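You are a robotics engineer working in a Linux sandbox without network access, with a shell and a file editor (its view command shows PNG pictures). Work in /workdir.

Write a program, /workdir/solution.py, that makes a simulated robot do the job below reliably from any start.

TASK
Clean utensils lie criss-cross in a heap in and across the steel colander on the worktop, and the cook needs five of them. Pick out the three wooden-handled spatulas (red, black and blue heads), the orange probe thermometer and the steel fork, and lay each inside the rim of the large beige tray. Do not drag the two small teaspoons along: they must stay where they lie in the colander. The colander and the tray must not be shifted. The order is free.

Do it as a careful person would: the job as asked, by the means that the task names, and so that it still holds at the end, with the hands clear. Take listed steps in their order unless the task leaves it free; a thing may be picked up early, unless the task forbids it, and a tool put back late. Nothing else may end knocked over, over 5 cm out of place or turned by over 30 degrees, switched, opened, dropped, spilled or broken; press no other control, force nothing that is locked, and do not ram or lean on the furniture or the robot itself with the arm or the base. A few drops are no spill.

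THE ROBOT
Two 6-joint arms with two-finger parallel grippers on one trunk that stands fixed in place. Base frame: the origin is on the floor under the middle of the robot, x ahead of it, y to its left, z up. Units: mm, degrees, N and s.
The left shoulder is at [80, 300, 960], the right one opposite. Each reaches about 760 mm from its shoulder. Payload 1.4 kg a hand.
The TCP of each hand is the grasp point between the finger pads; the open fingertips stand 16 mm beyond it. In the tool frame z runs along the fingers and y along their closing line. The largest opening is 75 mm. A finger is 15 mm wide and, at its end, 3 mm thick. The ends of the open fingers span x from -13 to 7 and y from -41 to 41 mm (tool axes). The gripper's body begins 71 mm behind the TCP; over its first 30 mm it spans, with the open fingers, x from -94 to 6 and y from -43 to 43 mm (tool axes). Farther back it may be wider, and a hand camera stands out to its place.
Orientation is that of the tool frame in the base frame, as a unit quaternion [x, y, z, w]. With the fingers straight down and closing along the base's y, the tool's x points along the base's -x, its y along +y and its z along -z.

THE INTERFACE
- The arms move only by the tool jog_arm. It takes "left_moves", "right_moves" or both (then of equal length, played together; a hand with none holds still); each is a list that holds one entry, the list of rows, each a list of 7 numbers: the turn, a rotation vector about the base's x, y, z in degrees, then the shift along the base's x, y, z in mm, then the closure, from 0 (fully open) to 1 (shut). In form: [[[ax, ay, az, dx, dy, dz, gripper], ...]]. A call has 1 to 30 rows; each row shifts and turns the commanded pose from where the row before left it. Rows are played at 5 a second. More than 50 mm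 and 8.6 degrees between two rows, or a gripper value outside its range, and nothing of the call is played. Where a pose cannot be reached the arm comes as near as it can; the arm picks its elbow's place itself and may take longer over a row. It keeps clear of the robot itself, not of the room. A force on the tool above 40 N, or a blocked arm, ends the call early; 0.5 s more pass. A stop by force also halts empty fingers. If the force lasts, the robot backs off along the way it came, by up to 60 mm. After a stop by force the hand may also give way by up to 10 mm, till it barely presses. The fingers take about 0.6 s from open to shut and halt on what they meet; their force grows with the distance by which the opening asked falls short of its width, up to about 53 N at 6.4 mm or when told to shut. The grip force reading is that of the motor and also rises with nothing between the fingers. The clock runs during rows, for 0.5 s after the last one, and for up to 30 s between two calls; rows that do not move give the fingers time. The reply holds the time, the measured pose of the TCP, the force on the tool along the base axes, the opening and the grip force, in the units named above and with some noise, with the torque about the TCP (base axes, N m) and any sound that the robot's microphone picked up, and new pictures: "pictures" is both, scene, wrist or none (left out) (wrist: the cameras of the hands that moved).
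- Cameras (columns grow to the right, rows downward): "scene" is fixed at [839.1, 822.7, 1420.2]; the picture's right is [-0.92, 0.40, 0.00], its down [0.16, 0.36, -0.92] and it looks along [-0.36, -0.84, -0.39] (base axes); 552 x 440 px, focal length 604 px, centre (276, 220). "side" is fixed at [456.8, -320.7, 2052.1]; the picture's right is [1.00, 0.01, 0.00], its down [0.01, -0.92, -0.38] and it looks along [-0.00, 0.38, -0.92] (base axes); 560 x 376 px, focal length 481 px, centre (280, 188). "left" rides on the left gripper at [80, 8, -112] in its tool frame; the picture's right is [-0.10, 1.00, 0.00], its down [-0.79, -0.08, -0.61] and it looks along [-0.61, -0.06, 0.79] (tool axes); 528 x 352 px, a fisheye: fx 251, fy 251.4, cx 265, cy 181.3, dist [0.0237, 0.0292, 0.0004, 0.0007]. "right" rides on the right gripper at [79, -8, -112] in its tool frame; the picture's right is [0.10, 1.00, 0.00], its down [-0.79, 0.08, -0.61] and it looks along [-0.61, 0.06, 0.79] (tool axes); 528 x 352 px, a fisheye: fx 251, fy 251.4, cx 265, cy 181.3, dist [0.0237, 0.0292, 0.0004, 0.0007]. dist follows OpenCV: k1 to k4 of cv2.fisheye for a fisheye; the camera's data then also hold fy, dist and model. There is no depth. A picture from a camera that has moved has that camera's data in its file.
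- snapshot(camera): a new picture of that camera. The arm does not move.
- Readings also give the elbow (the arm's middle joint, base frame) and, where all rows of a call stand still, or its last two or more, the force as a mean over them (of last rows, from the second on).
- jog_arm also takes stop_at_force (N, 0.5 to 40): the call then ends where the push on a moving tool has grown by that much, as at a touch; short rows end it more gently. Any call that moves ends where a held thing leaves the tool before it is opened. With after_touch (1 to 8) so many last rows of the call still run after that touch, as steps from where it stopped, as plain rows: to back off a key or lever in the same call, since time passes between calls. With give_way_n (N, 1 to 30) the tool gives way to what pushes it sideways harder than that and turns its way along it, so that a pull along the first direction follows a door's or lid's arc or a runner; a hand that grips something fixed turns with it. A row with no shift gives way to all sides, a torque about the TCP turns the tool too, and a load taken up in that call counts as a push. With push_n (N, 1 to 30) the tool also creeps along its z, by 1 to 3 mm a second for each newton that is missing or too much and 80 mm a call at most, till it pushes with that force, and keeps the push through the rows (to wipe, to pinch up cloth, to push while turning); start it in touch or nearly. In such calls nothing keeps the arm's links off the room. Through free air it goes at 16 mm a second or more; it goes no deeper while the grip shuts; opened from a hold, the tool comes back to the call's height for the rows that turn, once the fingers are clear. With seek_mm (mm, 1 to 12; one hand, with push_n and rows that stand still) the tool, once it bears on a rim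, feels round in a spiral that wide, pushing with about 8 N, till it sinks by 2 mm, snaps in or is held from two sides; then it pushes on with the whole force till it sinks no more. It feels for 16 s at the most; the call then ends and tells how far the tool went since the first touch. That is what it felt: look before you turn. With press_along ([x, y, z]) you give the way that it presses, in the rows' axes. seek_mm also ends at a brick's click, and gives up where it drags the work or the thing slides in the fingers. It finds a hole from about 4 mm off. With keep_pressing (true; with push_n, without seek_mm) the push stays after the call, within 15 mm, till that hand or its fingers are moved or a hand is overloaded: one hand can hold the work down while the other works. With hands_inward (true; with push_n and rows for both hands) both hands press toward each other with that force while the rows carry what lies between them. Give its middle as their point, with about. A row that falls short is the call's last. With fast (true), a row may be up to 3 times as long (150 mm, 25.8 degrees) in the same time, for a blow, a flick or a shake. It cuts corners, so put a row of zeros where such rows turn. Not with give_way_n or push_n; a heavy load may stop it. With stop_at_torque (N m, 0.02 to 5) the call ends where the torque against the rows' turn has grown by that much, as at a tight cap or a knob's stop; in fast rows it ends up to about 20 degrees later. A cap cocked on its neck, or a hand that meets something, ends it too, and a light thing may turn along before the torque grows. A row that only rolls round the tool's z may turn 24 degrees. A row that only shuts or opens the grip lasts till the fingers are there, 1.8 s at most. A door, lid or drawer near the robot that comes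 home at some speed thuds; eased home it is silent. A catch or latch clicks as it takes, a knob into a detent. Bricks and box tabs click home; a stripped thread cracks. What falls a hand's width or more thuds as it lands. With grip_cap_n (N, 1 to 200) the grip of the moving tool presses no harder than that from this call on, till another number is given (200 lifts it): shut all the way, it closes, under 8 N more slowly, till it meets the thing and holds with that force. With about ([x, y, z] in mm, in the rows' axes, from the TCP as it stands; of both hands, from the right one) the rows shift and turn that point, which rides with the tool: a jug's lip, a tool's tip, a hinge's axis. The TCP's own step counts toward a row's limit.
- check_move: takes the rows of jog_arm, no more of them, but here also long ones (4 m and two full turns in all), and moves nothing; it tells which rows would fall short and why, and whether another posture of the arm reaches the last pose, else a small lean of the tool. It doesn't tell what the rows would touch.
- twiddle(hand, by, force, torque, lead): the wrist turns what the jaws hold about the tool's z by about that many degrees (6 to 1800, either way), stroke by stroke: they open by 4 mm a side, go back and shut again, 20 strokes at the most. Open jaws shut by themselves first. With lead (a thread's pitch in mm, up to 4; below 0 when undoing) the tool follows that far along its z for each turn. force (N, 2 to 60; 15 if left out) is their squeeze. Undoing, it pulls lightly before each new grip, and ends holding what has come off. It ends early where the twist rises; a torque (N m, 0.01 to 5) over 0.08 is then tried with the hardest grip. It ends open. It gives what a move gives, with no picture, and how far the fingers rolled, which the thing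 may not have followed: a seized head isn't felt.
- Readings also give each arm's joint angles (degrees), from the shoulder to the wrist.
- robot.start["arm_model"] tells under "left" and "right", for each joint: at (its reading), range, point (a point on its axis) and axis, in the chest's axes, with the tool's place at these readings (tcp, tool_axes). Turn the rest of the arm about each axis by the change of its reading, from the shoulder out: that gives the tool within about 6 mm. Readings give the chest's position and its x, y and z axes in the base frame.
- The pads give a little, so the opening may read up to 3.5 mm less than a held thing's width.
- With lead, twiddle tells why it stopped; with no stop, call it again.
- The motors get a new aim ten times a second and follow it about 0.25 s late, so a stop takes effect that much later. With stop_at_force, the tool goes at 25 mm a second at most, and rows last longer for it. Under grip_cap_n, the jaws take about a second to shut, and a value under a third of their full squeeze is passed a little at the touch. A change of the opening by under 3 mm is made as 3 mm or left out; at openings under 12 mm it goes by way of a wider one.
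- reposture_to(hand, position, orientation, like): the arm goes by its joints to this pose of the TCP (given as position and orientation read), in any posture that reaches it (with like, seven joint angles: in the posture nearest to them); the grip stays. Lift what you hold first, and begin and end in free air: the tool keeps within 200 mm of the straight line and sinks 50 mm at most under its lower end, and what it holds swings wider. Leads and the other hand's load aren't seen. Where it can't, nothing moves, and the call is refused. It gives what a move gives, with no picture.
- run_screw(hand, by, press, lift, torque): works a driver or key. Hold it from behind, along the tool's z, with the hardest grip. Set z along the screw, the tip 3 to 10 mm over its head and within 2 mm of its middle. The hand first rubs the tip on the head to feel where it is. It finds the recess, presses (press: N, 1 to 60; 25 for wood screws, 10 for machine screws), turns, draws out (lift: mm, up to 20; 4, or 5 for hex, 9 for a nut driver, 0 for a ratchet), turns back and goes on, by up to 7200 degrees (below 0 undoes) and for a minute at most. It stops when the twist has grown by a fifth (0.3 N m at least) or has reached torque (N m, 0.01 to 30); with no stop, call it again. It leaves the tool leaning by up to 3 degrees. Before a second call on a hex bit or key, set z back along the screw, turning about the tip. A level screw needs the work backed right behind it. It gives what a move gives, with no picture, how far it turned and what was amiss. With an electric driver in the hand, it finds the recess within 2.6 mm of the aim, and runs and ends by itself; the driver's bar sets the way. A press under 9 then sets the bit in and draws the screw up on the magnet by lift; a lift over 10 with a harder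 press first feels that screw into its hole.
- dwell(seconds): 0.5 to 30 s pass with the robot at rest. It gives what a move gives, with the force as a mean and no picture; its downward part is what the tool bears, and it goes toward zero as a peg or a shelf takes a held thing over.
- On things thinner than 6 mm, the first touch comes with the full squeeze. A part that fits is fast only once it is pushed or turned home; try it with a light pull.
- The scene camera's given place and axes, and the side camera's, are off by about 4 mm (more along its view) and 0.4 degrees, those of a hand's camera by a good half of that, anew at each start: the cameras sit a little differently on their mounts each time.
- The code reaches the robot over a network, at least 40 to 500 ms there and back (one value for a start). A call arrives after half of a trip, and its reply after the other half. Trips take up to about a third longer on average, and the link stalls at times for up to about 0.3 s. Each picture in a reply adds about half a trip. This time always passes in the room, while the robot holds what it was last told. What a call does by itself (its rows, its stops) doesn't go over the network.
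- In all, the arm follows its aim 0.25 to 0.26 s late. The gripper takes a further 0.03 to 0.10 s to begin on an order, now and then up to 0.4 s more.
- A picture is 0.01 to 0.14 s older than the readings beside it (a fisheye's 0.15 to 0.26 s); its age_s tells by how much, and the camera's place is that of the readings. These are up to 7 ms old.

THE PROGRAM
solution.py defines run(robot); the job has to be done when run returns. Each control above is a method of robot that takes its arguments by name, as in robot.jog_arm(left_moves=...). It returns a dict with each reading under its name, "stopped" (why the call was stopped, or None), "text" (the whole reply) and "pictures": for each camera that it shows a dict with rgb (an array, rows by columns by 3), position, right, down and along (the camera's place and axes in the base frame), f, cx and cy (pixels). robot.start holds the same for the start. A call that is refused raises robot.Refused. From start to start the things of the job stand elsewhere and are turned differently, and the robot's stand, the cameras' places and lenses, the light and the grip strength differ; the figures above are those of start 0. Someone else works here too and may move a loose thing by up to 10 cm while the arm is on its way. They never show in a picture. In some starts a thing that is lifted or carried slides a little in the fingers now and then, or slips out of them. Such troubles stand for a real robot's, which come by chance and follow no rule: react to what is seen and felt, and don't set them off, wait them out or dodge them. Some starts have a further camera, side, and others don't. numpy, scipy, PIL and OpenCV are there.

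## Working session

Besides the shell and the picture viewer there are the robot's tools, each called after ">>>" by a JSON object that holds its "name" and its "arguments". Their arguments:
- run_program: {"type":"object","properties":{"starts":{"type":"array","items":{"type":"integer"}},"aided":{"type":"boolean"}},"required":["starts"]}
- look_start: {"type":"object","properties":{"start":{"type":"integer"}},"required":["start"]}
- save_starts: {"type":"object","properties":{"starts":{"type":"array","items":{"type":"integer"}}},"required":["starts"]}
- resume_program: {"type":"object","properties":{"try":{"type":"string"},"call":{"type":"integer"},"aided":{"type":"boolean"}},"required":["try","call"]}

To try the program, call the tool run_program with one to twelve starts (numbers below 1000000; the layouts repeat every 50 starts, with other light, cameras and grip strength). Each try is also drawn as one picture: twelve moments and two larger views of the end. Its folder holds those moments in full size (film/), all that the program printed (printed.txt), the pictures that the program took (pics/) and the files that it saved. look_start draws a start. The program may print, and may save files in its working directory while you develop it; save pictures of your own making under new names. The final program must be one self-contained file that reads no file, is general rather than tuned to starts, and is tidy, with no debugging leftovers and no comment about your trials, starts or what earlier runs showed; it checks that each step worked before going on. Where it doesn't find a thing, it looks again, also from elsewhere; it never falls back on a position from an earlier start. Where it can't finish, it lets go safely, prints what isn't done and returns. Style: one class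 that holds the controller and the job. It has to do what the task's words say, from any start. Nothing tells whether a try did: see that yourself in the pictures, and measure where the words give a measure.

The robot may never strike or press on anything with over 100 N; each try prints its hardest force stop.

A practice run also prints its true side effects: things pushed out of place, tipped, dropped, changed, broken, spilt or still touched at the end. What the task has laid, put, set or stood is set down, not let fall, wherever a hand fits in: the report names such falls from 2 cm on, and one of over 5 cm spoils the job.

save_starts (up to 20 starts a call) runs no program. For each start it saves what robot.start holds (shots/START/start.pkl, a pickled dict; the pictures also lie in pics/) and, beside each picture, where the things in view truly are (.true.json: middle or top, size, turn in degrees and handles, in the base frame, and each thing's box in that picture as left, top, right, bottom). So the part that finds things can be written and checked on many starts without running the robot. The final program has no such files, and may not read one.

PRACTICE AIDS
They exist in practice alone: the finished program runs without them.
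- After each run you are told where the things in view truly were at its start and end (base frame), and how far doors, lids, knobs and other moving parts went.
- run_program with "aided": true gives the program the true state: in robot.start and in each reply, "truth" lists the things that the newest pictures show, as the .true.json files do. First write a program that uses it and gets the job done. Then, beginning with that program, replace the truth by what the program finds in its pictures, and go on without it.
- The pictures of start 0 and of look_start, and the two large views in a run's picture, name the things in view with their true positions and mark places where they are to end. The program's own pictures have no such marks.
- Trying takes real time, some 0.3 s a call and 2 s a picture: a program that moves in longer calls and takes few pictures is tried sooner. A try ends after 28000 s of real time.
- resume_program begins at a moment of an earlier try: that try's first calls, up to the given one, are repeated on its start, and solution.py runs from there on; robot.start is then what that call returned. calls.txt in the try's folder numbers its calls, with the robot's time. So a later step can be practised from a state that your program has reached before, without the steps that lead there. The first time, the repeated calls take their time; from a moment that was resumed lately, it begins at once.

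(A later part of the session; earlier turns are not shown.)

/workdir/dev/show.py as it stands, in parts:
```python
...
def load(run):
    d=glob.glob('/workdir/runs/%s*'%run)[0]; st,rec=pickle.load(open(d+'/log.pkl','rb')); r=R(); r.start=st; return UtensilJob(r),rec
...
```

>>> {"name": "run_program", "arguments": {"starts": [73,95,119,136,111,114,147,98], "aided": true}}

```text
start 73: the program ran to its end; ended at 589 s after 342 calls; force stops 0; side effects: none; picture: runs/016_start73/film.png
truly, at the start (base frame, mm): silicone spatula middle [407.0, 210.0, 1085.0], turned 40.0 degrees; serving tray middle [455.0, -138.0, 924.0], turned 0.0 degrees; turner middle [412.0, 207.0, 1072.0], turned 130.0 degrees; dough scraper middle [408.0, 205.0, 1063.0], turned 80.0 degrees; probe thermometer middle [411.0, 211.0, 1048.0], turned 40.0 degrees; fork middle [389.0, 223.0, 996.0], turned 142.0 degrees; dishwasher program dial middle [323.0, -375.0, 777.0], turned to 0.0 degrees (shut 0.0, open 240.0); granite board middle [449.0, 278.0, 918.0], turned 0.0 degrees; dishwasher power button middle [332.0, -316.0, 771.0], slid to -0.0 (shut 0.0, open 2.0); colander middle [409.0, 210.0, 988.0], turned 0.0 degrees; teaspoon middle [411.0, 211.0, 953.0], turned 20.0 degrees; thermometer button middle [339.0, 151.0, 1059.0], slid to -0.0 (shut 0.0, open 4.0); dishwasher start button middle [332.0, -654.0, 771.0], slid to -0.0 (shut 0.0, open 2.0); washing machine soap drawer middle [472.0, 380.0, 770.0], slid to 0.0 (shut 0.0, open 200.0); teaspoon middle [499.0, 210.0, 930.0], turned 110.0 degrees; washing machine program dial middle [381.0, 202.0, 776.0], turned to -0.0 degrees (shut 0.0, open 315.0)
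truly, at the end (base frame, mm): silicone spatula middle [454.0, -217.0, 919.0], turned 1.0 degrees; serving tray middle [457.0, -138.0, 924.0], turned 0.0 degrees; turner middle [455.0, -67.0, 919.0], turned 179.0 degrees; dough scraper middle [457.0, -138.0, 919.0], turned 0.0 degrees; probe thermometer middle [430.0, -177.0, 923.0], turned 0.0 degrees; fork middle [495.0, -41.0, 916.0], turned 179.0 degrees; colander middle [409.0, 210.0, 988.0], turned 0.0 degrees; thermometer button middle [336.0, -177.0, 935.0], slid to -0.0 (shut 0.0, open 4.0); teaspoon middle [411.0, 211.0, 953.0], turned 20.0 degrees; granite board middle [449.0, 278.0, 918.0], turned 0.0 degrees
truly, parts that move: dishwasher program dial turns from 0 (shut) to 240 (open) degrees: 0 at the start, 0 to 0 on the way, 0 at the end; dishwasher power button slides from 0 (shut) to 2 (open) mm: -0 at the start, -0 to -0 on the way, -0 at the end; thermometer button slides from 0 (shut) to 4 (open) mm: -0 at the start, -0 to -0 on the way, -0 at the end; dishwasher start button slides from 0 (shut) to 2 (open) mm: -0 at the start, -0 to -0 on the way, -0 at the end; washing machine soap drawer slides from 0 (shut) to 200 (open) mm: 0 at the start, 0 to 0 on the way, 0 at the end; washing machine program dial turns from 0 (shut) to 315 (open) degrees: -0 at the start, -0 to -0 on the way, -0 at the end; washing machine start button slides from 0 (shut) to 2 (open) mm: -0 at the start, -0 to -0 on the way, -0 at the end; washing machine power button slides from 0 (shut) to 2 (open) mm: -0 at the start, -0 to -0 on the way, -0 at the end
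Setback: the right hand did not get to its place
All five utensils lie on the tray.

start 95: the program ran to its end; ended at 700 s after 382 calls; force stops 0; side effects: none; picture: runs/016_start95/film.png
truly, at the start (base frame, mm): silicone spatula middle [444.0, 209.0, 1085.0], turned 40.0 degrees; serving tray middle [505.0, -138.0, 924.0], turned 0.0 degrees; turner middle [449.0, 207.0, 1072.0], turned 130.0 degrees; dough scraper middle [445.0, 205.0, 1063.0], turned 80.0 degrees; probe thermometer middle [448.0, 211.0, 1048.0], turned 40.0 degrees; fork middle [426.0, 223.0, 996.0], turned 142.0 degrees; dishwasher program dial middle [373.0, -375.0, 777.0], turned to 0.0 degrees (shut 0.0, open 240.0); dishwasher power button middle [382.0, -316.0, 771.0], slid to -0.0 (shut 0.0, open 2.0); dishwasher start button middle [382.0, -654.0, 771.0], slid to -0.0 (shut 0.0, open 2.0); granite board middle [486.0, 278.0, 918.0], turned 0.0 degrees; colander middle [446.0, 210.0, 988.0], turned 0.0 degrees; thermometer button middle [376.0, 151.0, 1059.0], slid to -0.0 (shut 0.0, open 4.0); teaspoon middle [448.0, 211.0, 953.0], turned 20.0 degrees; coffee capsule middle [674.0, -354.0, 929.0], turned 0.0 degrees; coffee capsule middle [674.0, -400.0, 929.0], turned 0.0 degrees; coffee capsule middle [674.0, -446.0, 929.0], turned 0.0 degrees
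truly, at the end (base frame, mm): silicone spatula middle [512.0, -215.0, 919.0], turned 0.0 degrees; serving tray middle [515.0, -134.0, 924.0], turned 1.0 degrees; turner middle [515.0, -62.0, 919.0], turned -180.0 degrees; dough scraper middle [513.0, -136.0, 919.0], turned -1.0 degrees; probe thermometer middle [486.0, -177.0, 923.0], turned 0.0 degrees; fork middle [554.0, -94.0, 916.0], turned 180.0 degrees; colander middle [446.0, 210.0, 988.0], turned 0.0 degrees; teaspoon middle [448.0, 211.0, 953.0], turned 20.0 degrees; thermometer button middle [392.0, -176.0, 935.0], slid to -0.0 (shut 0.0, open 4.0); granite board middle [486.0, 278.0, 918.0], turned 0.0 degrees
truly, parts that move: dishwasher program dial turns from 0 (shut) to 240 (open) degrees: 0 at the start, 0 to 0 on the way, 0 at the end; dishwasher power button slides from 0 (shut) to 2 (open) mm: -0 at the start, -0 to -0 on the way, -0 at the end; dishwasher start button slides from 0 (shut) to 2 (open) mm: -0 at the start, -0 to -0 on the way, -0 at the end; thermometer button slides from 0 (shut) to 4 (open) mm: -0 at the start, -0 to -0 on the way, -0 at the end; washing machine program dial turns from 0 (shut) to 315 (open) degrees: -0 at the start, -0 to -0 on the way, -0 at the end; washing machine start button slides from 0 (shut) to 2 (open) mm: -0 at the start, -0 to -0 on the way, -0 at the end; washing machine power button slides from 0 (shut) to 2 (open) mm: -0 at the start, -0 to -0 on the way, -0 at the end
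Setback: the colander and the tray were not found
All five utensils lie on the tray.

start 119: the program ran to its end; ended at 883 s after 507 calls; force stops 0; side effects: none; picture: runs/016_start119/film.png
truly, at the start (base frame, mm): silicone spatula middle [643.0, -140.0, 1085.0], turned 40.0 degrees; serving tray middle [455.0, -488.0, 924.0], turned 0.0 degrees; turner middle [648.0, -143.0, 1072.0], turned 130.0 degrees; dough scraper middle [644.0, -145.0, 1063.0], turned 80.0 degrees; probe thermometer middle [647.0, -139.0, 1048.0], turned 40.0 degrees; fork middle [625.0, -127.0, 996.0], turned 142.0 degrees; thermometer button middle [575.0, -199.0, 1059.0], slid to -0.0 (shut 0.0, open 4.0); washing machine soap drawer middle [472.0, 30.0, 770.0], slid to 0.0 (shut 0.0, open 200.0); washing machine program dial middle [381.0, -148.0, 776.0], turned to -0.0 degrees (shut 0.0, open 315.0); colander middle [645.0, -140.0, 988.0], turned 0.0 degrees; teaspoon middle [647.0, -139.0, 953.0], turned 20.0 degrees; cold tap middle [813.0, 565.0, 966.0], turned to 0.0 degrees (shut 0.0, open 80.0); granite board middle [685.0, -72.0, 918.0], turned 0.0 degrees
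truly, at the end (base frame, mm): silicone spatula middle [452.0, -571.0, 919.0], turned 0.0 degrees; serving tray middle [455.0, -489.0, 924.0], turned 0.0 degrees; turner middle [454.0, -416.0, 919.0], turned 180.0 degrees; dough scraper middle [453.0, -489.0, 919.0], turned 0.0 degrees; probe thermometer middle [424.0, -530.0, 923.0], turned 0.0 degrees; fork middle [495.0, -451.0, 916.0], turned 180.0 degrees; thermometer button middle [330.0, -529.0, 935.0], slid to -0.0 (shut 0.0, open 4.0)
truly, parts that move: thermometer button slides from 0 (shut) to 4 (open) mm: -0 at the start, -0 to -0 on the way, -0 at the end; washing machine soap drawer slides from 0 (shut) to 200 (open) mm: 0 at the start, 0 to 0 on the way, 0 at the end; washing machine program dial turns from 0 (shut) to 315 (open) degrees: -0 at the start, -0 to -0 on the way, -0 at the end; cold tap turns from 0 (shut) to 80 (open) degrees: 0 at the start, 0 to 0 on the way, 0 at the end; kitchen spray trigger turns from 0 (shut) to 22 (open) degrees: -0 at the start, -0 to -0 on the way, -0 at the end; dishwasher power button slides from 0 (shut) to 2 (open) mm: -0 at the start, -0 to -0 on the way, -0 at the end; dishwasher program dial turns from 0 (shut) to 240 (open) degrees: 0 at the start, 0 to 0 on the way, 0 at the end
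Setback: the right hand did not get to its place
Setback: the right hand did not get to its place
All five utensils lie on the tray.

start 136: the program ran to its end; ended at 620 s after 411 calls; force stops 0; side effects: none; picture: runs/016_start136/film.png
truly, at the start (base frame, mm): silicone spatula middle [689.0, 209.0, 1085.0], turned 40.0 degrees; serving tray middle [505.0, -138.0, 924.0], turned 0.0 degrees; turner middle [694.0, 207.0, 1072.0], turned 130.0 degrees; dough scraper middle [690.0, 205.0, 1063.0], turned 80.0 degrees; probe thermometer middle [693.0, 211.0, 1048.0], turned 40.0 degrees; fork middle [671.0, 223.0, 996.0], turned 142.0 degrees; dishwasher program dial middle [373.0, -375.0, 777.0], turned to 0.0 degrees (shut 0.0, open 240.0); dishwasher power button middle [382.0, -316.0, 771.0], slid to -0.0 (shut 0.0, open 2.0); washing machine program dial middle [431.0, 202.0, 776.0], turned to -0.0 degrees (shut 0.0, open 315.0); washing machine soap drawer middle [522.0, 380.0, 770.0], slid to 0.0 (shut 0.0, open 200.0); washing machine power button middle [439.0, 49.0, 760.0], slid to -0.0 (shut 0.0, open 2.0); dishwasher start button middle [382.0, -654.0, 771.0], slid to -0.0 (shut 0.0, open 2.0); washing machine start button middle [439.0, -56.0, 760.0], slid to -0.0 (shut 0.0, open 2.0); coffee capsule middle [674.0, -354.0, 929.0], turned 0.0 degrees; coffee capsule middle [674.0, -400.0, 929.0], turned 0.0 degrees; coffee capsule middle [674.0, -446.0, 929.0], turned 0.0 degrees
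truly, at the end (base frame, mm): silicone spatula middle [505.0, -221.0, 919.0], turned -1.0 degrees; serving tray middle [506.0, -138.0, 924.0], turned 0.0 degrees; turner middle [503.0, -63.0, 919.0], turned 180.0 degrees; dough scraper middle [504.0, -136.0, 919.0], turned 0.0 degrees; probe thermometer middle [476.0, -180.0, 923.0], turned -3.0 degrees; fork middle [463.0, -108.0, 916.0], turned 0.0 degrees; thermometer button middle [382.0, -176.0, 935.0], slid to -0.0 (shut 0.0, open 4.0)
truly, parts that move: dishwasher program dial turns from 0 (shut) to 240 (open) degrees: 0 at the start, 0 to 0 on the way, 0 at the end; dishwasher power button slides from 0 (shut) to 2 (open) mm: -0 at the start, -0 to -0 on the way, -0 at the end; washing machine program dial turns from 0 (shut) to 315 (open) degrees: -0 at the start, -0 to -0 on the way, -0 at the end; washing machine soap drawer slides from 0 (shut) to 200 (open) mm: 0 at the start, 0 to 0 on the way, 0 at the end; washing machine power button slides from 0 (shut) to 2 (open) mm: -0 at the start, -0 to -0 on the way, -0 at the end; dishwasher start button slides from 0 (shut) to 2 (open) mm: -0 at the start, -0 to -0 on the way, -0 at the end; washing machine start button slides from 0 (shut) to 2 (open) mm: -0 at the start, -0 to -0 on the way, -0 at the end; thermometer button slides from 0 (shut) to 4 (open) mm: -0 at the start, -0 to -0 on the way, -0 at the end
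All five utensils lie on the tray.

start 111: the program ran to its end; ended at 671 s after 405 calls; force stops 0; side effects: none; picture: runs/016_start111/film.png
truly, at the start (base frame, mm): silicone spatula middle [667.0, 210.0, 1085.0], turned 40.0 degrees; serving tray middle [505.0, -138.0, 924.0], turned 0.0 degrees; turner middle [671.0, 207.0, 1072.0], turned 130.0 degrees; dough scraper middle [667.0, 205.0, 1063.0], turned 80.0 degrees; probe thermometer middle [670.0, 211.0, 1048.0], turned 40.0 degrees; fork middle [648.0, 223.0, 996.0], turned 142.0 degrees; dishwasher program dial middle [373.0, -375.0, 777.0], turned to 0.0 degrees (shut 0.0, open 240.0); dishwasher power button middle [382.0, -316.0, 771.0], slid to -0.0 (shut 0.0, open 2.0); washing machine program dial middle [431.0, 202.0, 776.0], turned to -0.0 degrees (shut 0.0, open 315.0); washing machine soap drawer middle [522.0, 380.0, 770.0], slid to 0.0 (shut 0.0, open 200.0); washing machine power button middle [439.0, 49.0, 760.0], slid to -0.0 (shut 0.0, open 2.0); dishwasher start button middle [382.0, -654.0, 771.0], slid to -0.0 (shut 0.0, open 2.0); thermometer button middle [598.0, 151.0, 1059.0], slid to -0.0 (shut 0.0, open 4.0); washing machine start button middle [439.0, -56.0, 760.0], slid to -0.0 (shut 0.0, open 2.0); colander middle [668.0, 210.0, 988.0], turned 0.0 degrees; coffee capsule middle [674.0, -400.0, 929.0], turned 0.0 degrees
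truly, at the end (base frame, mm): silicone spatula middle [506.0, -217.0, 919.0], turned 1.0 degrees; serving tray middle [506.0, -138.0, 924.0], turned 0.0 degrees; turner middle [506.0, -63.0, 919.0], turned -179.0 degrees; dough scraper middle [505.0, -140.0, 919.0], turned 0.0 degrees; probe thermometer middle [475.0, -189.0, 923.0], turned -1.0 degrees; fork middle [463.0, -110.0, 916.0], turned 0.0 degrees; thermometer button middle [381.0, -186.0, 935.0], slid to -0.0 (shut 0.0, open 4.0)
truly, parts that move: dishwasher program dial turns from 0 (shut) to 240 (open) degrees: 0 at the start, 0 to 0 on the way, 0 at the end; dishwasher power button slides from 0 (shut) to 2 (open) mm: -0 at the start, -0 to -0 on the way, -0 at the end; washing machine program dial turns from 0 (shut) to 315 (open) degrees: -0 at the start, -0 to -0 on the way, -0 at the end; washing machine soap drawer slides from 0 (shut) to 200 (open) mm: 0 at the start, 0 to 0 on the way, 0 at the end; washing machine power button slides from 0 (shut) to 2 (open) mm: -0 at the start, -0 to -0 on the way, -0 at the end; dishwasher start button slides from 0 (shut) to 2 (open) mm: -0 at the start, -0 to -0 on the way, -0 at the end; thermometer button slides from 0 (shut) to 4 (open) mm: -0 at the start, -0 to -0 on the way, -0 at the end; washing machine start button slides from 0 (shut) to 2 (open) mm: -0 at the start, -0 to -0 on the way, -0 at the end
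Setback: the right hand did not get to its place
All five utensils lie on the tray.

start 114: the program ran to its end; ended at 684 s after 385 calls; force stops 0; side effects: none; picture: runs/016_start114/film.png
truly, at the start (base frame, mm): silicone spatula middle [615.0, 159.0, 1085.0], turned 40.0 degrees; serving tray middle [655.0, -188.0, 924.0], turned 0.0 degrees; turner middle [620.0, 157.0, 1072.0], turned 130.0 degrees; dough scraper middle [616.0, 155.0, 1063.0], turned 80.0 degrees; probe thermometer middle [619.0, 161.0, 1048.0], turned 40.0 degrees; fork middle [597.0, 173.0, 996.0], turned 142.0 degrees; dishwasher power button middle [532.0, -366.0, 771.0], slid to -0.0 (shut 0.0, open 2.0); dishwasher program dial middle [523.0, -425.0, 777.0], turned to 0.0 degrees (shut 0.0, open 240.0); washing machine program dial middle [581.0, 152.0, 776.0], turned to -0.0 degrees (shut 0.0, open 315.0); colander middle [617.0, 160.0, 988.0], turned 0.0 degrees; thermometer button middle [547.0, 101.0, 1059.0], slid to -0.0 (shut 0.0, open 4.0); teaspoon middle [619.0, 161.0, 953.0], turned 20.0 degrees; granite board middle [657.0, 228.0, 918.0], turned 0.0 degrees; washing machine start button middle [589.0, -106.0, 760.0], slid to -0.0 (shut 0.0, open 2.0); washing machine soap drawer middle [672.0, 330.0, 770.0], slid to 0.0 (shut 0.0, open 200.0); teaspoon middle [707.0, 160.0, 930.0], turned 110.0 degrees
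truly, at the end (base frame, mm): silicone spatula middle [657.0, -268.0, 919.0], turned 0.0 degrees; serving tray middle [656.0, -187.0, 924.0], turned 0.0 degrees; turner middle [657.0, -188.0, 919.0], turned 1.0 degrees; dough scraper middle [656.0, -108.0, 919.0], turned 0.0 degrees; probe thermometer middle [655.0, -152.0, 923.0], turned 0.0 degrees; fork middle [615.0, -229.0, 916.0], turned -1.0 degrees
truly, parts that move: dishwasher power button slides from 0 (shut) to 2 (open) mm: -0 at the start, -0 to -0 on the way, -0 at the end; dishwasher program dial turns from 0 (shut) to 240 (open) degrees: 0 at the start, 0 to 0 on the way, 0 at the end; washing machine program dial turns from 0 (shut) to 315 (open) degrees: -0 at the start, -0 to -0 on the way, -0 at the end; thermometer button slides from 0 (shut) to 4 (open) mm: -0 at the start, -0 to -0 on the way, -0 at the end; washing machine start button slides from 0 (shut) to 2 (open) mm: -0 at the start, -0 to -0 on the way, -0 at the end; washing machine soap drawer slides from 0 (shut) to 200 (open) mm: 0 at the start, 0 to 0 on the way, 0 at the end
All five utensils lie on the tray.

start 147: the program ran to its end; ended at 584 s after 352 calls; force stops 0; side effects: none; picture: runs/016_start147/film.png
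truly, at the start (base frame, mm): silicone spatula middle [526.0, 110.0, 1075.0], turned 38.0 degrees; serving tray middle [605.0, -238.0, 924.0], turned 0.0 degrees; turner middle [531.0, 106.0, 1064.0], turned 130.0 degrees; dough scraper middle [527.0, 105.0, 1054.0], turned 80.0 degrees; probe thermometer middle [567.0, 114.0, 1010.0], turned 28.0 degrees; fork middle [511.0, 128.0, 994.0], turned 143.0 degrees; dishwasher power button middle [482.0, -416.0, 771.0], slid to -0.0 (shut 0.0, open 2.0); dishwasher program dial middle [473.0, -475.0, 777.0], turned to 0.0 degrees (shut 0.0, open 240.0); granite board middle [568.0, 178.0, 916.0], turned 0.0 degrees; washing machine start button middle [539.0, -156.0, 760.0], slid to -0.0 (shut 0.0, open 2.0); colander middle [527.0, 110.0, 986.0], turned 0.0 degrees; teaspoon middle [530.0, 111.0, 951.0], turned 20.0 degrees; washing machine program dial middle [531.0, 102.0, 776.0], turned to -0.0 degrees (shut 0.0, open 315.0); washing machine soap drawer middle [622.0, 280.0, 770.0], slid to 0.0 (shut 0.0, open 200.0); teaspoon middle [618.0, 110.0, 929.0], turned 110.0 degrees; washing machine power button middle [539.0, -51.0, 760.0], slid to -0.0 (shut 0.0, open 2.0)
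truly, at the end (base frame, mm): silicone spatula middle [603.0, -318.0, 919.0], turned 1.0 degrees; serving tray middle [606.0, -237.0, 924.0], turned 0.0 degrees; turner middle [604.0, -161.0, 919.0], turned -180.0 degrees; dough scraper middle [604.0, -237.0, 919.0], turned 0.0 degrees; probe thermometer middle [575.0, -283.0, 923.0], turned 0.0 degrees; fork middle [564.0, -209.0, 916.0], turned 1.0 degrees; thermometer button middle [481.0, -283.0, 935.0], slid to -0.0 (shut 0.0, open 4.0)
truly, parts that move: dishwasher power button slides from 0 (shut) to 2 (open) mm: -0 at the start, -0 to -0 on the way, -0 at the end; dishwasher program dial turns from 0 (shut) to 240 (open) degrees: 0 at the start, 0 to 0 on the way, 0 at the end; washing machine start button slides from 0 (shut) to 2 (open) mm: -0 at the start, -0 to -0 on the way, -0 at the end; washing machine program dial turns from 0 (shut) to 315 (open) degrees: -0 at the start, -0 to -0 on the way, -0 at the end; washing machine soap drawer slides from 0 (shut) to 200 (open) mm: 0 at the start, 0 to 0 on the way, 0 at the end; washing machine power button slides from 0 (shut) to 2 (open) mm: -0 at the start, -0 to -0 on the way, -0 at the end; thermometer button slides from 0 (shut) to 4 (open) mm: -0 at the start, -0 to -0 on the way, -0 at the end
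All five utensils lie on the tray.

start 98: the program ran to its end; ended at 595 s after 343 calls; force stops 0; side effects: none; picture: runs/016_start98/film.png
truly, at the start (base frame, mm): silicone spatula middle [470.0, 209.0, 1085.0], turned 40.0 degrees; serving tray middle [505.0, -138.0, 924.0], turned 0.0 degrees; turner middle [475.0, 207.0, 1072.0], turned 130.0 degrees; dough scraper middle [471.0, 205.0, 1063.0], turned 80.0 degrees; probe thermometer middle [474.0, 211.0, 1048.0], turned 40.0 degrees; fork middle [452.0, 223.0, 996.0], turned 142.0 degrees; dishwasher program dial middle [373.0, -375.0, 777.0], turned to 0.0 degrees (shut 0.0, open 240.0); dishwasher power button middle [382.0, -316.0, 771.0], slid to -0.0 (shut 0.0, open 2.0); granite board middle [512.0, 278.0, 918.0], turned 0.0 degrees; washing machine program dial middle [431.0, 202.0, 776.0], turned to -0.0 degrees (shut 0.0, open 315.0); washing machine soap drawer middle [522.0, 380.0, 770.0], slid to 0.0 (shut 0.0, open 200.0); colander middle [472.0, 210.0, 988.0], turned 0.0 degrees; teaspoon middle [474.0, 211.0, 953.0], turned 20.0 degrees; thermometer button middle [402.0, 151.0, 1059.0], slid to -0.0 (shut 0.0, open 4.0); teaspoon middle [562.0, 210.0, 930.0], turned 110.0 degrees; dishwasher start button middle [382.0, -654.0, 771.0], slid to -0.0 (shut 0.0, open 2.0)
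truly, at the end (base frame, mm): silicone spatula middle [505.0, -217.0, 919.0], turned 0.0 degrees; serving tray middle [506.0, -137.0, 924.0], turned 0.0 degrees; turner middle [503.0, -61.0, 919.0], turned 179.0 degrees; dough scraper middle [506.0, -138.0, 919.0], turned -1.0 degrees; probe thermometer middle [478.0, -175.0, 923.0], turned 1.0 degrees; fork middle [462.0, -111.0, 916.0], turned 179.0 degrees; colander middle [472.0, 210.0, 988.0], turned 0.0 degrees; thermometer button middle [384.0, -177.0, 935.0], slid to -0.0 (shut 0.0, open 4.0); teaspoon middle [474.0, 211.0, 953.0], turned 20.0 degrees
truly, parts that move: dishwasher program dial turns from 0 (shut) to 240 (open) degrees: 0 at the start, 0 to 0 on the way, 0 at the end; dishwasher power button slides from 0 (shut) to 2 (open) mm: -0 at the start, -0 to -0 on the way, -0 at the end; washing machine program dial turns from 0 (shut) to 315 (open) degrees: -0 at the start, -0 to -0 on the way, -0 at the end; washing machine soap drawer slides from 0 (shut) to 200 (open) mm: 0 at the start, 0 to 0 on the way, 0 at the end; thermometer button slides from 0 (shut) to 4 (open) mm: -0 at the start, -0 to -0 on the way, -0 at the end; dishwasher start button slides from 0 (shut) to 2 (open) mm: -0 at the start, -0 to -0 on the way, -0 at the end; washing machine start button slides from 0 (shut) to 2 (open) mm: -0 at the start, -0 to -0 on the way, -0 at the end; washing machine power button slides from 0 (shut) to 2 (open) mm: -0 at the start, -0 to -0 on the way, -0 at the end
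All five utensils lie on the tray.
```

```bash
cd /workdir/runs; for d in 016_*; do echo "== $d $(tail -1 $d/log.txt | cut -c1-12)"; grep -E -B4 "TROUBLE" $d/log.txt | sed -E 's/ (col|tra|red|bla|blu|the)[0-9.\/-]+[?]*//g; s/ +/ /g; s/out of reach, approached as far as the arm can://; s/"right joints allow.*//' | cut -c1-200; done; echo; grep -h SLIP 016_*/log.txt | sed -E 's/.* (pre\{[^}]*\} SLIP\[[^]]*\]) ([^ ]*) [^{]*/\1 \2 /; s/ +/ /g' | cut -c1-150
```

```text
== 016_start111 [405 1495] E
[36 217] gap right 38 -> 38.0 0.1
[43 239] D3 rss {1 1 0 y-0 t13/13} 
[49 250] D4 rss {0 1 -0 y-0 t13/13} 
[57 270] settle 8 [-0.2 -0.7 8.3] [ 0.5 -0.5 -0. ] F [-1.3, -0.7, -0.3]
[57 270] TROUBLE red spatula the right hand did not get to its place
== 016_start114 [385 1515] E
== 016_start119 [507 2013] E
[36 200] gap right 38 -> 38.0 0.1
[42 224] D3 rss {0 1 -0 y-0 t13/13} 
[48 239] D4 rss {0 1 0 y-0 t13/13} 
[56 265] settle 8 [ 0.8 -0.8 -6.6] [-0. 0.9 0. ] F [1.9, 0.0, 1.6]
[56 265] TROUBLE red spatula the right hand did not get to its place
--
[353 1408] gap right 30 -> 30.0 0.0
[360 1435] D38 rss for0.17/1.0!! {-1 -2 -0 y1 t31/29} 
[366 1449] D39 rss for-0.11/0.3? {-1 -2 -0 y1 t31/29} 
[374 1475] settle 8 [-1.1 -0. 11.4] [ 0.1 -0.9 0.3] F [0.1, -0.4, 0.1]
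[374 1475] TROUBLE fork the right hand did not get to its place
== 016_start136 [411 1414] E
== 016_start147 [352 1347] E
== 016_start73 [342 1218] E
[200 772] gap right 53 -> 53.1 0.0
[207 797] D21 rss {1 0 0 y-1 t1/1} 
[213 810] D22 rss {1 0 -0 y-0 t1/1} 
[221 834] settle 8 [-0.4 0.3 6.8] [ 0.7 -0.2 0.1] F [1.0, 4.4, 3.0]
[221 834] TROUBLE thermometer the right hand did not get to its place
== 016_start95 [382 1548] E
[20 121] D0 sslrlr red>NEW0.68() blu>NEW0.64() bla>NEW0.67() col>NEW0.63() tra!! 
[29 202] D1 sslrlrlr red>NEW0.68() blu>NEW0.66() bla>NEW0.68() col>NEW0.66() tra!! 
[39 281] D2 sslrlrlrlr red>NEW0.65() blu>NEW0.66() bla>NEW0.70() col>NEW0.65() tra!! 
[48 359] D3 sslrlrlrlrlr red>NEW0.65() blu>NEW0.66() bla>NEW0.69() col>NEW0.65() tra!! 
[48 359] TROUBLE None the colander and the tray were not found
== 016_start98 [343 1241] E

pre{2 -1 -0 y0 t14/14} SLIP[ 0. -0. -0. 0. 0. -0.] red0.72/2.2 {1 0 0 y-0 t15/14} | u-126 lean87 roll1 skew-1 off[-1.4 -1.1]
pre{-1 -1 2 y-1 t39/40} SLIP[-0. 0. -0. 1. 0. 0.] red0.76/2.5 {-1 -0 -1 y-1 t40/40} | u-126 lean87 roll-1 skew-1 off[-1.4 -1.3]
pre{1 -1 -1 y1 t9/10} SLIP[-0. -0. 0. -1. 0. 0.] bla0.51/2.2 {2 -0 1 y0 t10/10} | u95 lean-46 roll1 skew0 off[-0.3 -2.5]
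pre{4 -1 1 y-0 t1/1} SLIP[ 0. -0. 0. 0. -0. -0.] bla0.83/2.0 {2 -1 0 y-1 t1/1} | u96 lean-46 roll0 skew1 off[-0.4 -2.7]
pre{2 1 1 y-8 t42/44} SLIP[-1. -0. -0. 1. -0. 0.] blu0.83/1.4 {1 -0 -0 y-1 t43/44} | u39 lean-11 roll89 skew0 off[-8.2 0.8]
pre{-3 1 -1 y-1 t4/5} SLIP[-0. -0. -0. 0. -0. 0.] blu0.64/1.4 {-2 1 -1 y-1 t7/5} | u39 lean-11 roll85 skew0 off[-8.7 1.8]
pre{-1 -1 1 y-1 t6/5} SLIP[-1. 0. -0. 2. 0. 0.] blu0.64/1.9 {-1 1 0 y-1 t5/5} | u-43 lean41 roll1 skew0 off[-1.4 -0.2]
pre{-1 -0 0 y-1 t1/2} SLIP[-1. 0. -0. 1. -0. 0.] blu0.69/1.9 {-1 0 -0 y-0 t2/2} | u-43 lean41 roll2 skew0 off[-1.6 -0.7]
pre{-0 1 2 y-0 t3/4} SLIP[-0. -0. -0. 0. 0. -0.] the0.66/1.0 {0 1 0 y-0 t2/4} | u-63 lean61 roll-5 skew0 off[0.2 1.3]
pre{-3 -1 0 y-1 t23/25} SLIP[ 1. 1. 2. -4. -3. 0.] the0.56/1.4 {-1 -0 -0 y-1 t23/25} | u-65 lean61 roll-4 skew0 off[-1. 1.5]
pre{-1 -2 -0 y2 t26/27} SLIP[-0. -0. -0. -1. -1. 0.] for0.39/0.9 {-1 -1 -0 y1 t27/27} | u40 lean-72 roll2 skew1 off[-0.2 -2. ]
pre{1 2 -0 y0 t28/29} SLIP[ 0. 0. -0. 0. 0. 0.] for0.58/0.2? {0 2 -0 y0 t28/29} | u40 lean-72 roll2 skew1 off[-0.2 -2. ]
pre{-0 1 0 y-0 t28/28} SLIP[ 2. 0. -0. -0. 0. 0.] for0.84/0.7 {0 2 1 y0 t32/28} | u-21 lean29 roll4 skew0 off[-0.8 -1.6]
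pre{-0 3 1 y0 t4/1} SLIP[-0. 0. -0. -1. 1. 0.] for0.64/0.6 {-2 2 0 y-0 t6/1} | u-19 lean30 roll5 skew-0 off[ 0.1 -0.7]
pre{2 -2 1 y0 t11/11} SLIP[-0. -0. 1. 1. -0. -0.] red0.73/2.5 {1 -0 1 y-0 t11/11} | u-118 lean71 roll0 skew-0 off[-0.8 -1.3]
pre{-2 -3 0 y-1 t25/24} SLIP[ 0. 0. -0. -0. -0. 0.] red0.65/2.3 {-0 -1 0 y-1 t25/24} | u-120 lean71 roll-1 skew-0 off[-0.7 -2.2]
pre{1 1 1 y0 t8/8} SLIP[ 1. 0. -0. -0. -0. 0.] bla0.65/1.7 {1 0 0 y0 t8/8} | u44 lean-18 roll35 skew-0 off[-1.2 -1.9]
pre{1 4 2 y-0 t34/34} SLIP[ 0. -0. -0. 0. -0. 0.] bla0.71/1.5 {0 1 2 y-0 t34/34} | u45 lean-18 roll34 skew-0 off[-0.7 -1.8]
pre{-0 1 3 y-0 t35/34} SLIP[ 0. -0. -1. 0. 0. -0.] bla0.70/1.3 {0 1 2 y-0 t34/34} | u-110 lean30 roll-1 skew0 off[ 0.5 -0.5]
pre{-2 0 0 y-0 t1/1} SLIP[-0. -0. -0. -0. 0. -0.] bla0.71/1.4 {-1 -1 -0 y-0 t1/1} | u-110 lean30 roll-1 skew-0 off[0.9 0.1]
pre{2 -4 1 y0 t3/3} SLIP[-1. 0. -0. -1. 0. 0.] blu0.57/2.3 {1 -1 1 y1 t4/3} | u-98 lean80 roll-1 skew-0 off[-0.9 -0.7]
pre{-2 -1 -0 y-1 t34/33} SLIP[ 0. -0. -0. 0. 0. -0.] blu0.48/2.5 {-1 -1 -1 y-1 t34/33} | u-100 lean80 roll-2 skew-0 off[-1. 0.6]
pre{3 -0 -2 y-0 t2/2} SLIP[ 1. 0. 3. -0. -3. -0.] the0.62/1.1 {1 0 -1 y-0 t2/2} | u-65 lean58 roll-1 skew0 off[-0.2 -2.7]
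pre{-0 -2 -2 y-0 t17/17} SLIP[ 2. -1. 2. 8. -2. -1.] the0.67/1.4 {-1 -2 -1 y-0 t17/17} | u-64 lean58 roll-1 skew0 off[-1.7 -3. ]
pre{1 0 3 y0 t28/28} SLIP[-1. 0. -0. 2. -1. -0.] for0.49/1.3 {-2 0 1 y0 t29/28} | u44 lean-62 roll-1 skew-0 off[-0.4 1. ]
pre{-1 2 1 y-0 t21/15} SLIP[ 1. -0. -2. -0. -0. -0.] for0.40/1.3 {-0 3 1 y-1 t18/15} | u44 lean-61 roll2 skew0 off[-0.5 0.9]
pre{0 1 1 y-1 t18/15} SLIP[-0. 0. -0. 0. 0. 0.] for0.83/1.1 {-0 2 1 y-1 t18/15} | u-69 lean20 roll1 skew0 off[-0.1 -1. ]
[360 1443] D38 rss col0.75/2.0 tra0.75/1.9 red0.69/1.8 blu0.56/2.4 bla0.69/1.4 the0.83/1.9 pre SLIP[-0. 0. -2. 3. 1. 0.] for0.45/0.9 | u-68 lean23 rol
pre{-0 1 0 y-0 t14/14} SLIP[-1. -0. 0. -1. 0. -0.] red0.53/2.3 {1 0 1 y-0 t14/14} | u-72 lean68 roll0 skew0 off[ 0.3 -1.5]
pre{-1 -1 6 y0 t24/28} SLIP[-0. 0. 0. -1. -0. 0.] red0.76/2.3 {-0 -1 -0 y0 t28/28} | u-74 lean73 roll-0 skew0 off[ 0.2 -2.1]
pre{1 0 1 y1 t8/9} SLIP[ 0. 0. 0. -0. 0. -0.] bla0.68/1.0 {1 -0 0 y0 t9/9} | u41 lean-21 roll35 skew-0 off[-1.4 -2.2]
pre{1 -0 1 y-0 t28/29} SLIP[ 0. 0. 0. 0. 0. -0.] bla0.76/2.0 {-0 -0 -1 y-0 t29/29} | u42 lean-21 roll36 skew0 off[-1.5 -1.1]
pre{1 -0 1 y-0 t4/3} SLIP[-0. -0. -0. 0. 0. -0.] blu0.67/1.7 {1 0 1 y-0 t4/3} | u-63 lean26 roll34 skew-0 off[-1.4 -2.1]
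pre{-1 2 -3 y-0 t24/23} SLIP[ 0. 0. -0. -1. -0. -0.] blu0.62/1.8 {1 2 0 y0 t23/23} | u43 lean-40 roll0 skew-0 off[-0.2 -2.6]
pre{2 -1 2 y1 t21/21} SLIP[-0. 0. 0. -0. 0. -0.] blu0.69/2.0 {2 0 1 y1 t20/21} | u43 lean-40 roll1 skew-0 off[-0.3 -2.4]
pre{0 1 0 y1 t20/20} SLIP[ 0. 0. -0. -0. 0. 0.] blu0.57/2.0 {1 1 0 y0 t20/20} | u-87 lean30 roll-0 skew-0 off[ 0.1 -1. ]
pre{-2 -2 -1 y-0 t1/1} SLIP[-1. -0. -0. -4. -0. -0.] blu0.67/2.0 {-1 -1 -1 y0 t2/1} | u-88 lean30 roll1 skew-0 off[-0.2 -0.4]
pre{2 -0 -4 y-1 t8/9} SLIP[ 0. 0. 1. -1. -1. 0.] the0.57/2.0 {1 1 0 y-0 t10/9} | u-66 lean37 roll-0 skew1 off[-0.3 -3.3]
pre{-1 0 -0 y-0 t0/2} SLIP[ 1. -0. -1. -0. -0. 0.] the0.48/1.0 {-0 -0 -1 y-0 t1/2} | u-67 lean37 roll-1 skew1 off[-0.1 -2.6]
pre{1 -3 6 y1 t59/59} SLIP[-0. 0. 0. -0. -0. -0.] for0.10/0.5!! {0 -3 6 y1 t59/59} | u12 lean-60 roll90 skew0 off[ 0.1 -0. ]
pre{-7 -1 4 y1 t32/32} SLIP[ 2. -0. -0. -0. -0. 0.] for0.29/0.5 {-4 -2 2 y0 t32/32} | u9 lean-60 roll89 skew0 off[1.1 0.6]
pre{0 -3 1 y-1 t31/32} SLIP[-0. -0. 0. -0. -0. -0.] for0.70/1.4 {-2 -2 1 y-1 t30/32} | u-68 lean0 roll-2 skew0 off[-0.2 -1.5]
pre{-3 -2 2 y-0 t22/25} SLIP[ 0. -0. 1. 0. -1. -0.] for0.68/1.4 {-3 -2 0 y-0 t22/25} | u-67 lean1 roll-1 skew0 off[-0. -0.8]
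pre{-4 -3 -1 y-0 t22/25} SLIP[ 1. -0. -0. 1. 0. 0.] for0.26/1.5 {-4 -4 -0 y0 t25/25} | u65 lean-60 roll2 skew-0 off[-0.2 -1.1]
pre{-0 -4 -3 y-0 t24/25} SLIP[ 2. 0. -0. 0. -0. -0.] for0.39/1.4 {-1 -3 -2 y-0 t25/25} | u65 lean-60 roll6 skew-0 off[-0.4 -1.7]
pre{1 -1 3 y0 t12/12} SLIP[-0. -0. -0. 0. 0. -0.] red0.70/1.9 {1 0 1 y0 t12/12} | u-106 lean30 roll39 skew0 off[-2.3 -4.1]
pre{1 1 3 y0 t18/18} SLIP[-0. -0. -0. 0. 0. -0.] red0.75/1.9 {-2 -0 2 y-0 t17/18} | u-105 lean30 roll40 skew1 off[-1.7 -3.1]
pre{-0 0 3 y0 t18/17} SLIP[-2. 0. -0. 1. -0. -0.] red0.68/1.5 {-1 -0 2 y-0 t17/17} | u47 lean20 roll-0 skew0 off[ 0.3 -0.6]
pre{-4 -2 -0 y0 t0/0} SLIP[-0. -0. -0. -0. -0. 0.] red0.58/1.2 {-2 -1 -0 y0 t0/0} | u46 lean20 roll0 skew0 off[-0. -0.1]
pre{1 -0 0 y1 t9/9} SLIP[-1. 0. 1. -0. 0. 0.] bla0.65/1.7 {1 -0 1 y0 t10/9} | u94 lean-53 roll-1 skew1 off[ 0.6 -1.2]
pre{2 -0 7 y-0 t8/11} SLIP[ 0. -0. -0. -0. -0. 0.] bla0.52/2.0 {3 0 -0 y0 t12/11} | u94 lean-56 roll-1 skew1 off[ 0. -1.]
pre{4 2 2 y-8 t38/40} SLIP[-0. 0. -0. 0. 0. 0.] blu0.73/1.1 {2 -1 0 y-0 t41/40} | u28 lean4 roll-87 skew0 off[-6.9 1.1]
pre{2 6 -1 y-2 t10/11} SLIP[-0. 0. -0. -0. 0. 0.] blu0.60/1.4 {-1 1 -0 y-0 t11/11} | u30 lean3 roll-90 skew0 off[-3.3 1.1]
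pre{-1 -2 -1 y-1 t12/13} SLIP[-1. 0. -0. 1. -0. -0.] blu0.58/1.8 {-2 -0 -0 y0 t12/13} | u-43 lean19 roll-1 skew1 off[-0.5 -0.9]
pre{-4 2 -1 y1 t1/1} SLIP[ 0. -0. -0. -0. 0. -0.] blu0.56/1.8 {-1 0 -1 y0 t3/1} | u-45 lean19 roll2 skew0 off[ 0.8 -1. ]
pre{0 1 -2 y0 t1/1} SLIP[ 1. 0. -0. 0. 0. 0.] the0.43/0.8 {1 0 -0 y-0 t2/1} | u-45 lean71 roll-1 skew-0 off[-0.1 -1.4]
pre{-1 -1 0 y1 t28/29} SLIP[-0. 0. -1. -0. -1. -0.] for0.36/0.6 {-2 -1 -1 y1 t30/29} | u42 lean-77 roll-2 skew0 off[-0.4 -0.4]
pre{-3 3 2 y-1 t24/20} SLIP[ 1. -0. 1. -1. 0. -0.] for0.72/0.6 {-2 2 1 y-0 t24/20} | u41 lean-78 roll-2 skew1 off[ 0.4 -0.2]
pre{-1 2 3 y-0 t24/21} SLIP[-0. -0. -0. 0. 0. -0.] for0.94/0.7 {-1 2 1 y-0 t25/21} | u-21 lean40 roll0 skew0 off[ 0.3 -0.1]
pre{-3 -0 0 y-0 t2/2} SLIP[ 1. 0. 0. 0. -0. -0.] for0.59/0.6 {-2 -1 -0 y-0 t1/2} | u-21 lean40 roll0 skew0 off[0.4 0.1]
pre{1 -0 1 y0 t6/6} SLIP[-0. 0. -0. -1. 0. 0.] red0.62/1.9 {1 0 0 y0 t6/6} | u-74 lean55 roll0 skew-0 off[-0. -0.2]
pre{-1 -1 2 y-0 t9/9} SLIP[ 1. -0. -0. -0. 0. 0.] red0.73/1.5 {0 0 -0 y-0 t9/9} | u-75 lean54 roll0 skew-0 off[ 0. -0.2]
pre{1 -4 -2 y0 t8/8} SLIP[ 0. -0. -0. -0. -0. 0.] bla0.74/1.6 {1 -2 -1 y0 t9/8} | u42 lean-23 roll38 skew-0 off[-3.7 -3. ]
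pre{2 -0 -3 y0 t31/33} SLIP[-1. -0. -0. -0. -0. 0.] bla0.76/1.8 {-1 -1 -2 y0 t32/33} | u44 lean-23 roll39 skew-1 off[-3.8 -3.7]
pre{-1 -0 -4 y0 t0/1} SLIP[ 0. -0. -0. -0. 0. -0.] blu0.68/1.1 {1 0 -1 y-0 t0/1} | u-56 lean47 roll-15 skew-0 off[-1.2 -4.3]
pre{2 0 -1 y0 t14/13} SLIP[-0. -0. -0. -0. 0. -0.] blu0.63/1.8 {2 -0 -1 y0 t13/13} | u-56 lean47 roll-14 skew-0 off[-0.7 -4.3]
pre{-1 1 -3 y-1 t4/9} SLIP[ 2. 0. 2. -1. 1. -0.] the0.49/0.3 {1 1 -4 y-1 t3/9} | u60 lean41 roll-10 skew0 off[-1.5 -2.1]
pre{0 0 -0 y-1 t29/29} SLIP[-2. 0. 1. -1. 0. 0.] for0.40/1.1 {-0 1 -1 y-1 t30/29} | u40 lean-49 roll-4 skew-0 off[-0.4 -0.9]
pre{-1 -0 1 y0 t65/62} SLIP[ 1. 0. 0. -0. -1. 0.] for0.35/1.3 {-1 -1 0 y0 t66/62} | u41 lean-49 roll-5 skew-0 off[ 0.3 -1.3]
pre{-0 1 1 y-0 t68/64} SLIP[ 2. -0. 4. 1. -4. 0.] for0.07/0.6 {-0 1 0 y-0 t69/64} | u-70 lean30 roll0 skew0 off[ 0.4 -0.1]
pre{-0 2 -1 y-0 t1/4} SLIP[ 0. 0. 1. 0. -1. 0.] for0.57/0.9 {-1 0 -1 y-0 t2/4} | u-69 lean30 roll0 skew-0 off[ 1.1 -0.2]
pre{0 -3 0 y-0 t11/11} SLIP[-0. -0. 0. 0. -0. -0.] red0.68/1.9 {1 -1 -0 y-0 t11/11} | u-75 lean62 roll0 skew-0 off[-1.3 -0.7]
pre{-3 -5 2 y-0 t16/16} SLIP[-0. 0. -0. -0. -0. -0.] red0.57/2.1 {-0 -2 -2 y-0 t16/16} | u-77 lean62 roll-0 skew-1 off[-1.8 -0.7]
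pre{-0 -0 -3 y1 t7/9} SLIP[-0. 0. 0. -0. -0. -0.] bla0.59/1.3 {1 -0 -0 y0 t8/9} | u-48 lean-40 roll1 skew0 off[-0.2 -3.1]
pre{1 0 2 y1 t7/6} SLIP[ 0. -0. -0. 0. 0. 0.] bla0.71/1.1 {2 -0 -1 y1 t8/6} | u-49 lean-40 roll2 skew0 off[ 0. -2.9]
pre{1 -2 -2 y-0 t1/6} SLIP[ 0. -0. -0. 0. 0. -0.] blu0.74/1.5 {2 -1 0 y-0 t5/6} | u-69 lean46 roll-2 skew0 off[-1. -4.2]
pre{-3 -1 -2 y-0 t1/0} SLIP[-0. -0. -0. 0. 0. -0.] blu0.52/1.9 {-1 -0 -2 y-1 t1/0} | u-69 lean46 roll-0 skew-0 off[-1.8 -3.9]
pre{1 -1 -1 y1 t1/3} SLIP[-0. 0. -0. -0. 0. 0.] the0.32/0.8 {-1 0 1 y1 t2/3} | u-68 lean43 roll1 skew-0 off[-1.1 -1. ]
pre{-4 -0 1 y-0 t1/1} SLIP[ 1. -0. -0. -0. 1. -0.] the0.41/1.4 {-2 0 -2 y-0 t1/1} | u-71 lean44 roll1 skew-0 off[-1.7 0.5]
pre{-2 -2 -1 y-1 t31/30} SLIP[-2. 0. -1. 1. 2. 0.] for0.44/1.0 {-3 -0 -1 y-0 t31/30} | u7 lean-37 roll-2 skew-0 off[-1. -0.5]
[318 1148] D33 lss col0.71/1.5 tra0.63/1.7 red0.58/1.9 blu0.41/2.1 bla0.73/1.2 the0.74/1.1 pre SLIP[ 0. -0. 0. -0. 0. 0.] for0.62/0.3? | u7 lean-36 ro
pre{2 -1 -2 y0 t13/13} SLIP[-0. -0. 0. -0. -0. 0.] red0.69/2.0 {1 -0 1 y-0 t13/13} | u-52 lean69 roll-1 skew-0 off[-0.2 -2.9]
pre{2 -1 4 y-0 t24/26} SLIP[ 1. -0. -0. 2. -0. 0.] red0.70/1.5 {2 -1 0 y-0 t26/26} | u-53 lean71 roll-0 skew-0 off[-0.1 -2.2]
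pre{2 2 -1 y-1 t8/8} SLIP[ 0. -0. -0. 0. 0. -0.] bla0.73/1.4 {1 -0 1 y-0 t9/8} | u-46 lean-41 roll-1 skew-0 off[ 1.1 -1.8]
pre{-0 0 6 y-1 t12/13} SLIP[ 0. 0. -0. -0. 0. 0.] bla0.78/1.3 {-0 0 -0 y-0 t12/13} | u-46 lean-37 roll-2 skew-0 off[ 1.2 -1.1]
pre{0 -0 1 y-1 t2/2} SLIP[ 0. 0. -1. -1. 0. 0.] blu0.71/1.7 {1 0 0 y0 t2/2} | u-75 lean55 roll-2 skew1 off[ 0.4 -0.6]
pre{2 -1 4 y0 t8/10} SLIP[-0. 1. 0. 4. -1. 0.] blu0.66/1.7 {1 -0 -2 y0 t10/10} | u-74 lean57 roll-1 skew1 off[0.2 0.3]
pre{1 -1 -2 y0 t16/16} SLIP[-0. 0. -0. 4. -1. -0.] blu0.68/1.6 {1 -1 -1 y0 t16/16} | u-74 lean57 roll-0 skew1 off[0. 0.]
pre{4 -1 -2 y1 t3/3} SLIP[-0. 0. -1. 0. 1. 0.] the0.51/1.5 {2 -0 0 y0 t4/3} | u-73 lean43 roll-0 skew-0 off[-0.3 -2.6]
pre{1 -1 5 y-0 t7/8} SLIP[ 1. 0. -12. -0. 9. -0.] the0.43/1.4 {1 -1 -10 y-1 t9/8} | u-73 lean52 roll-4 skew1 off[-0.1 1.3]
pre{1 1 1 y0 t30/30} SLIP[-1. 0. 0. 3. -1. 0.] for0.35/1.0 {-1 0 0 y-0 t30/30} | u18 lean-46 roll-2 skew0 off[ 0.6 -0.3]
pre{-2 -0 1 y0 t11/14} SLIP[-0. 0. -0. 0. -0. -0.] for0.48/0.6 {-1 0 -1 y0 t11/14} | u18 lean-47 roll-2 skew-0 off[0.2 0.5]
pre{-0 1 3 y-1 t11/11} SLIP[-0. -0. 1. 1. -0. 0.] red0.67/2.1 {1 1 1 y-1 t11/11} | u-58 lean71 roll0 skew0 off[ 0.4 -0.9]
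pre{-0 -1 4 y-0 t24/27} SLIP[-0. 0. 0. 0. -0. -0.] red0.60/1.8 {-0 -1 -0 y-1 t27/27} | u-58 lean74 roll0 skew0 off[ 0.3 -0.4]
pre{0 2 -1 y-1 t32/31} SLIP[-0. -0. 0. -0. -0. -0.] red0.60/1.8 {0 0 -0 y-1 t32/31} | u-58 lean74 roll-0 skew-0 off[ 1.2 -0.6]
pre{1 -1 1 y-0 t8/8} SLIP[ 0. -0. -0. -0. 0. -0.] bla0.65/1.3 {1 -0 1 y-0 t8/8} | u-47 lean-39 roll-2 skew-0 off[-0.5 -1.2]
pre{-0 -2 4 y-0 t13/15} SLIP[-0. 0. 1. 1. -1. -0.] bla0.78/1.0 {0 -1 0 y0 t16/15} | u-47 lean-37 roll-0 skew-0 off[-1. -0.6]
pre{-0 -3 1 y-1 t15/16} SLIP[-1. 0. -0. 0. 0. 0.] blu0.47/2.0 {-0 -1 -0 y-0 t16/16} | u-70 lean62 roll-0 skew0 off[0. 0.5]
pre{3 1 -1 y-0 t2/2} SLIP[-2. 1. -7. -0. 6. 0.] the0.50/1.3 {3 2 -8 y0 t2/2} | u-73 lean52 roll-0 skew1 off[-1.8 0.7]
pre{1 1 -8 y0 t11/8} SLIP[-1. 0. -2. 2. 2. 0.] the0.54/1.5 {-0 -2 -5 y-0 t9/8} | u-72 lean50 roll-0 skew0 off[0.4 0.6]
pre{-0 -2 -0 y-0 t29/30} SLIP[ 1. 0. 0. 0. -1. 0.] for0.46/1.0 {1 -1 -0 y-0 t30/30} | u10 lean-48 roll-2 skew-0 off[-1.1 -1.2]
pre{0 1 1 y1 t2/7} SLIP[ 1. 0. -0. -2. 4. -0.] for0.41/0.5 {-0 1 0 y1 t3/7} | u10 lean-45 roll-2 skew-0 off[-1.1 -0.8]
```

```bash
cd /workdir/dev; cat > trk.py <<'E'
# where did tray/colander move
import sys,glob,pickle,numpy as np
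from types import SimpleNamespace
for a in sys.argv[1:]:
  for d in sorted(glob.glob('/workdir/runs/%s*'%a)):
    st,rec=pickle.load(open(d+'/log.pkl','rb')); last={}; out=[]
    for k,r in enumerate(rec):
        for n in ('tray','colander','teaspoon'):
            t=r['truth'].get(n)
            if t and n!='teaspoon':
                p=np.array(t['centre'])
                if n in last and np.abs(p-last[n]).max()>1.5: out.append('D%d c%d %s %s'%(k,r['call'],n[:3],(p-last[n]).round()))
                last[n]=p
    print(d.split('/')[-1],out)
E
python trk.py 016; grep -h settle /workdir/runs/016_*/log.txt | python -c "
import sys,re,numpy as np
R=[[float(x) for x in re.findall(r'-?\d+\.?\d*',l.split('settle')[1])] for l in sys.stdin]; R=np.array(R); print(len(R),np.bincount(R[:,0].astype(int)),np.percentile(np.linalg.norm(R[:,1:4],axis=1),[50,80,90,95,100]),np.percentile(np.linalg.norm(R[:,7:10],axis=1),[50,80,90,95,100]))"
```

```text
016_start111 []
016_start114 ['D29 c287 tra [0. 2. 0.]']
016_start119 ['D43 c413 col [1. 8. 0.]']
016_start136 []
016_start147 []
016_start73 []
016_start95 ['D11 c133 tra [5. 1. 0.]', 'D24 c252 tra [4. 0. 0.]', 'D30 c312 tra [1. 3. 0.]']
016_start98 []
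96 [ 0  0  0 42 21 12 10  5  6] [ 1.42826852  2.22261108  2.88356361  3.79621957 11.45294722] [ 3.43903295  5.79396237  7.91277698 10.0173412  14.89630827]
```

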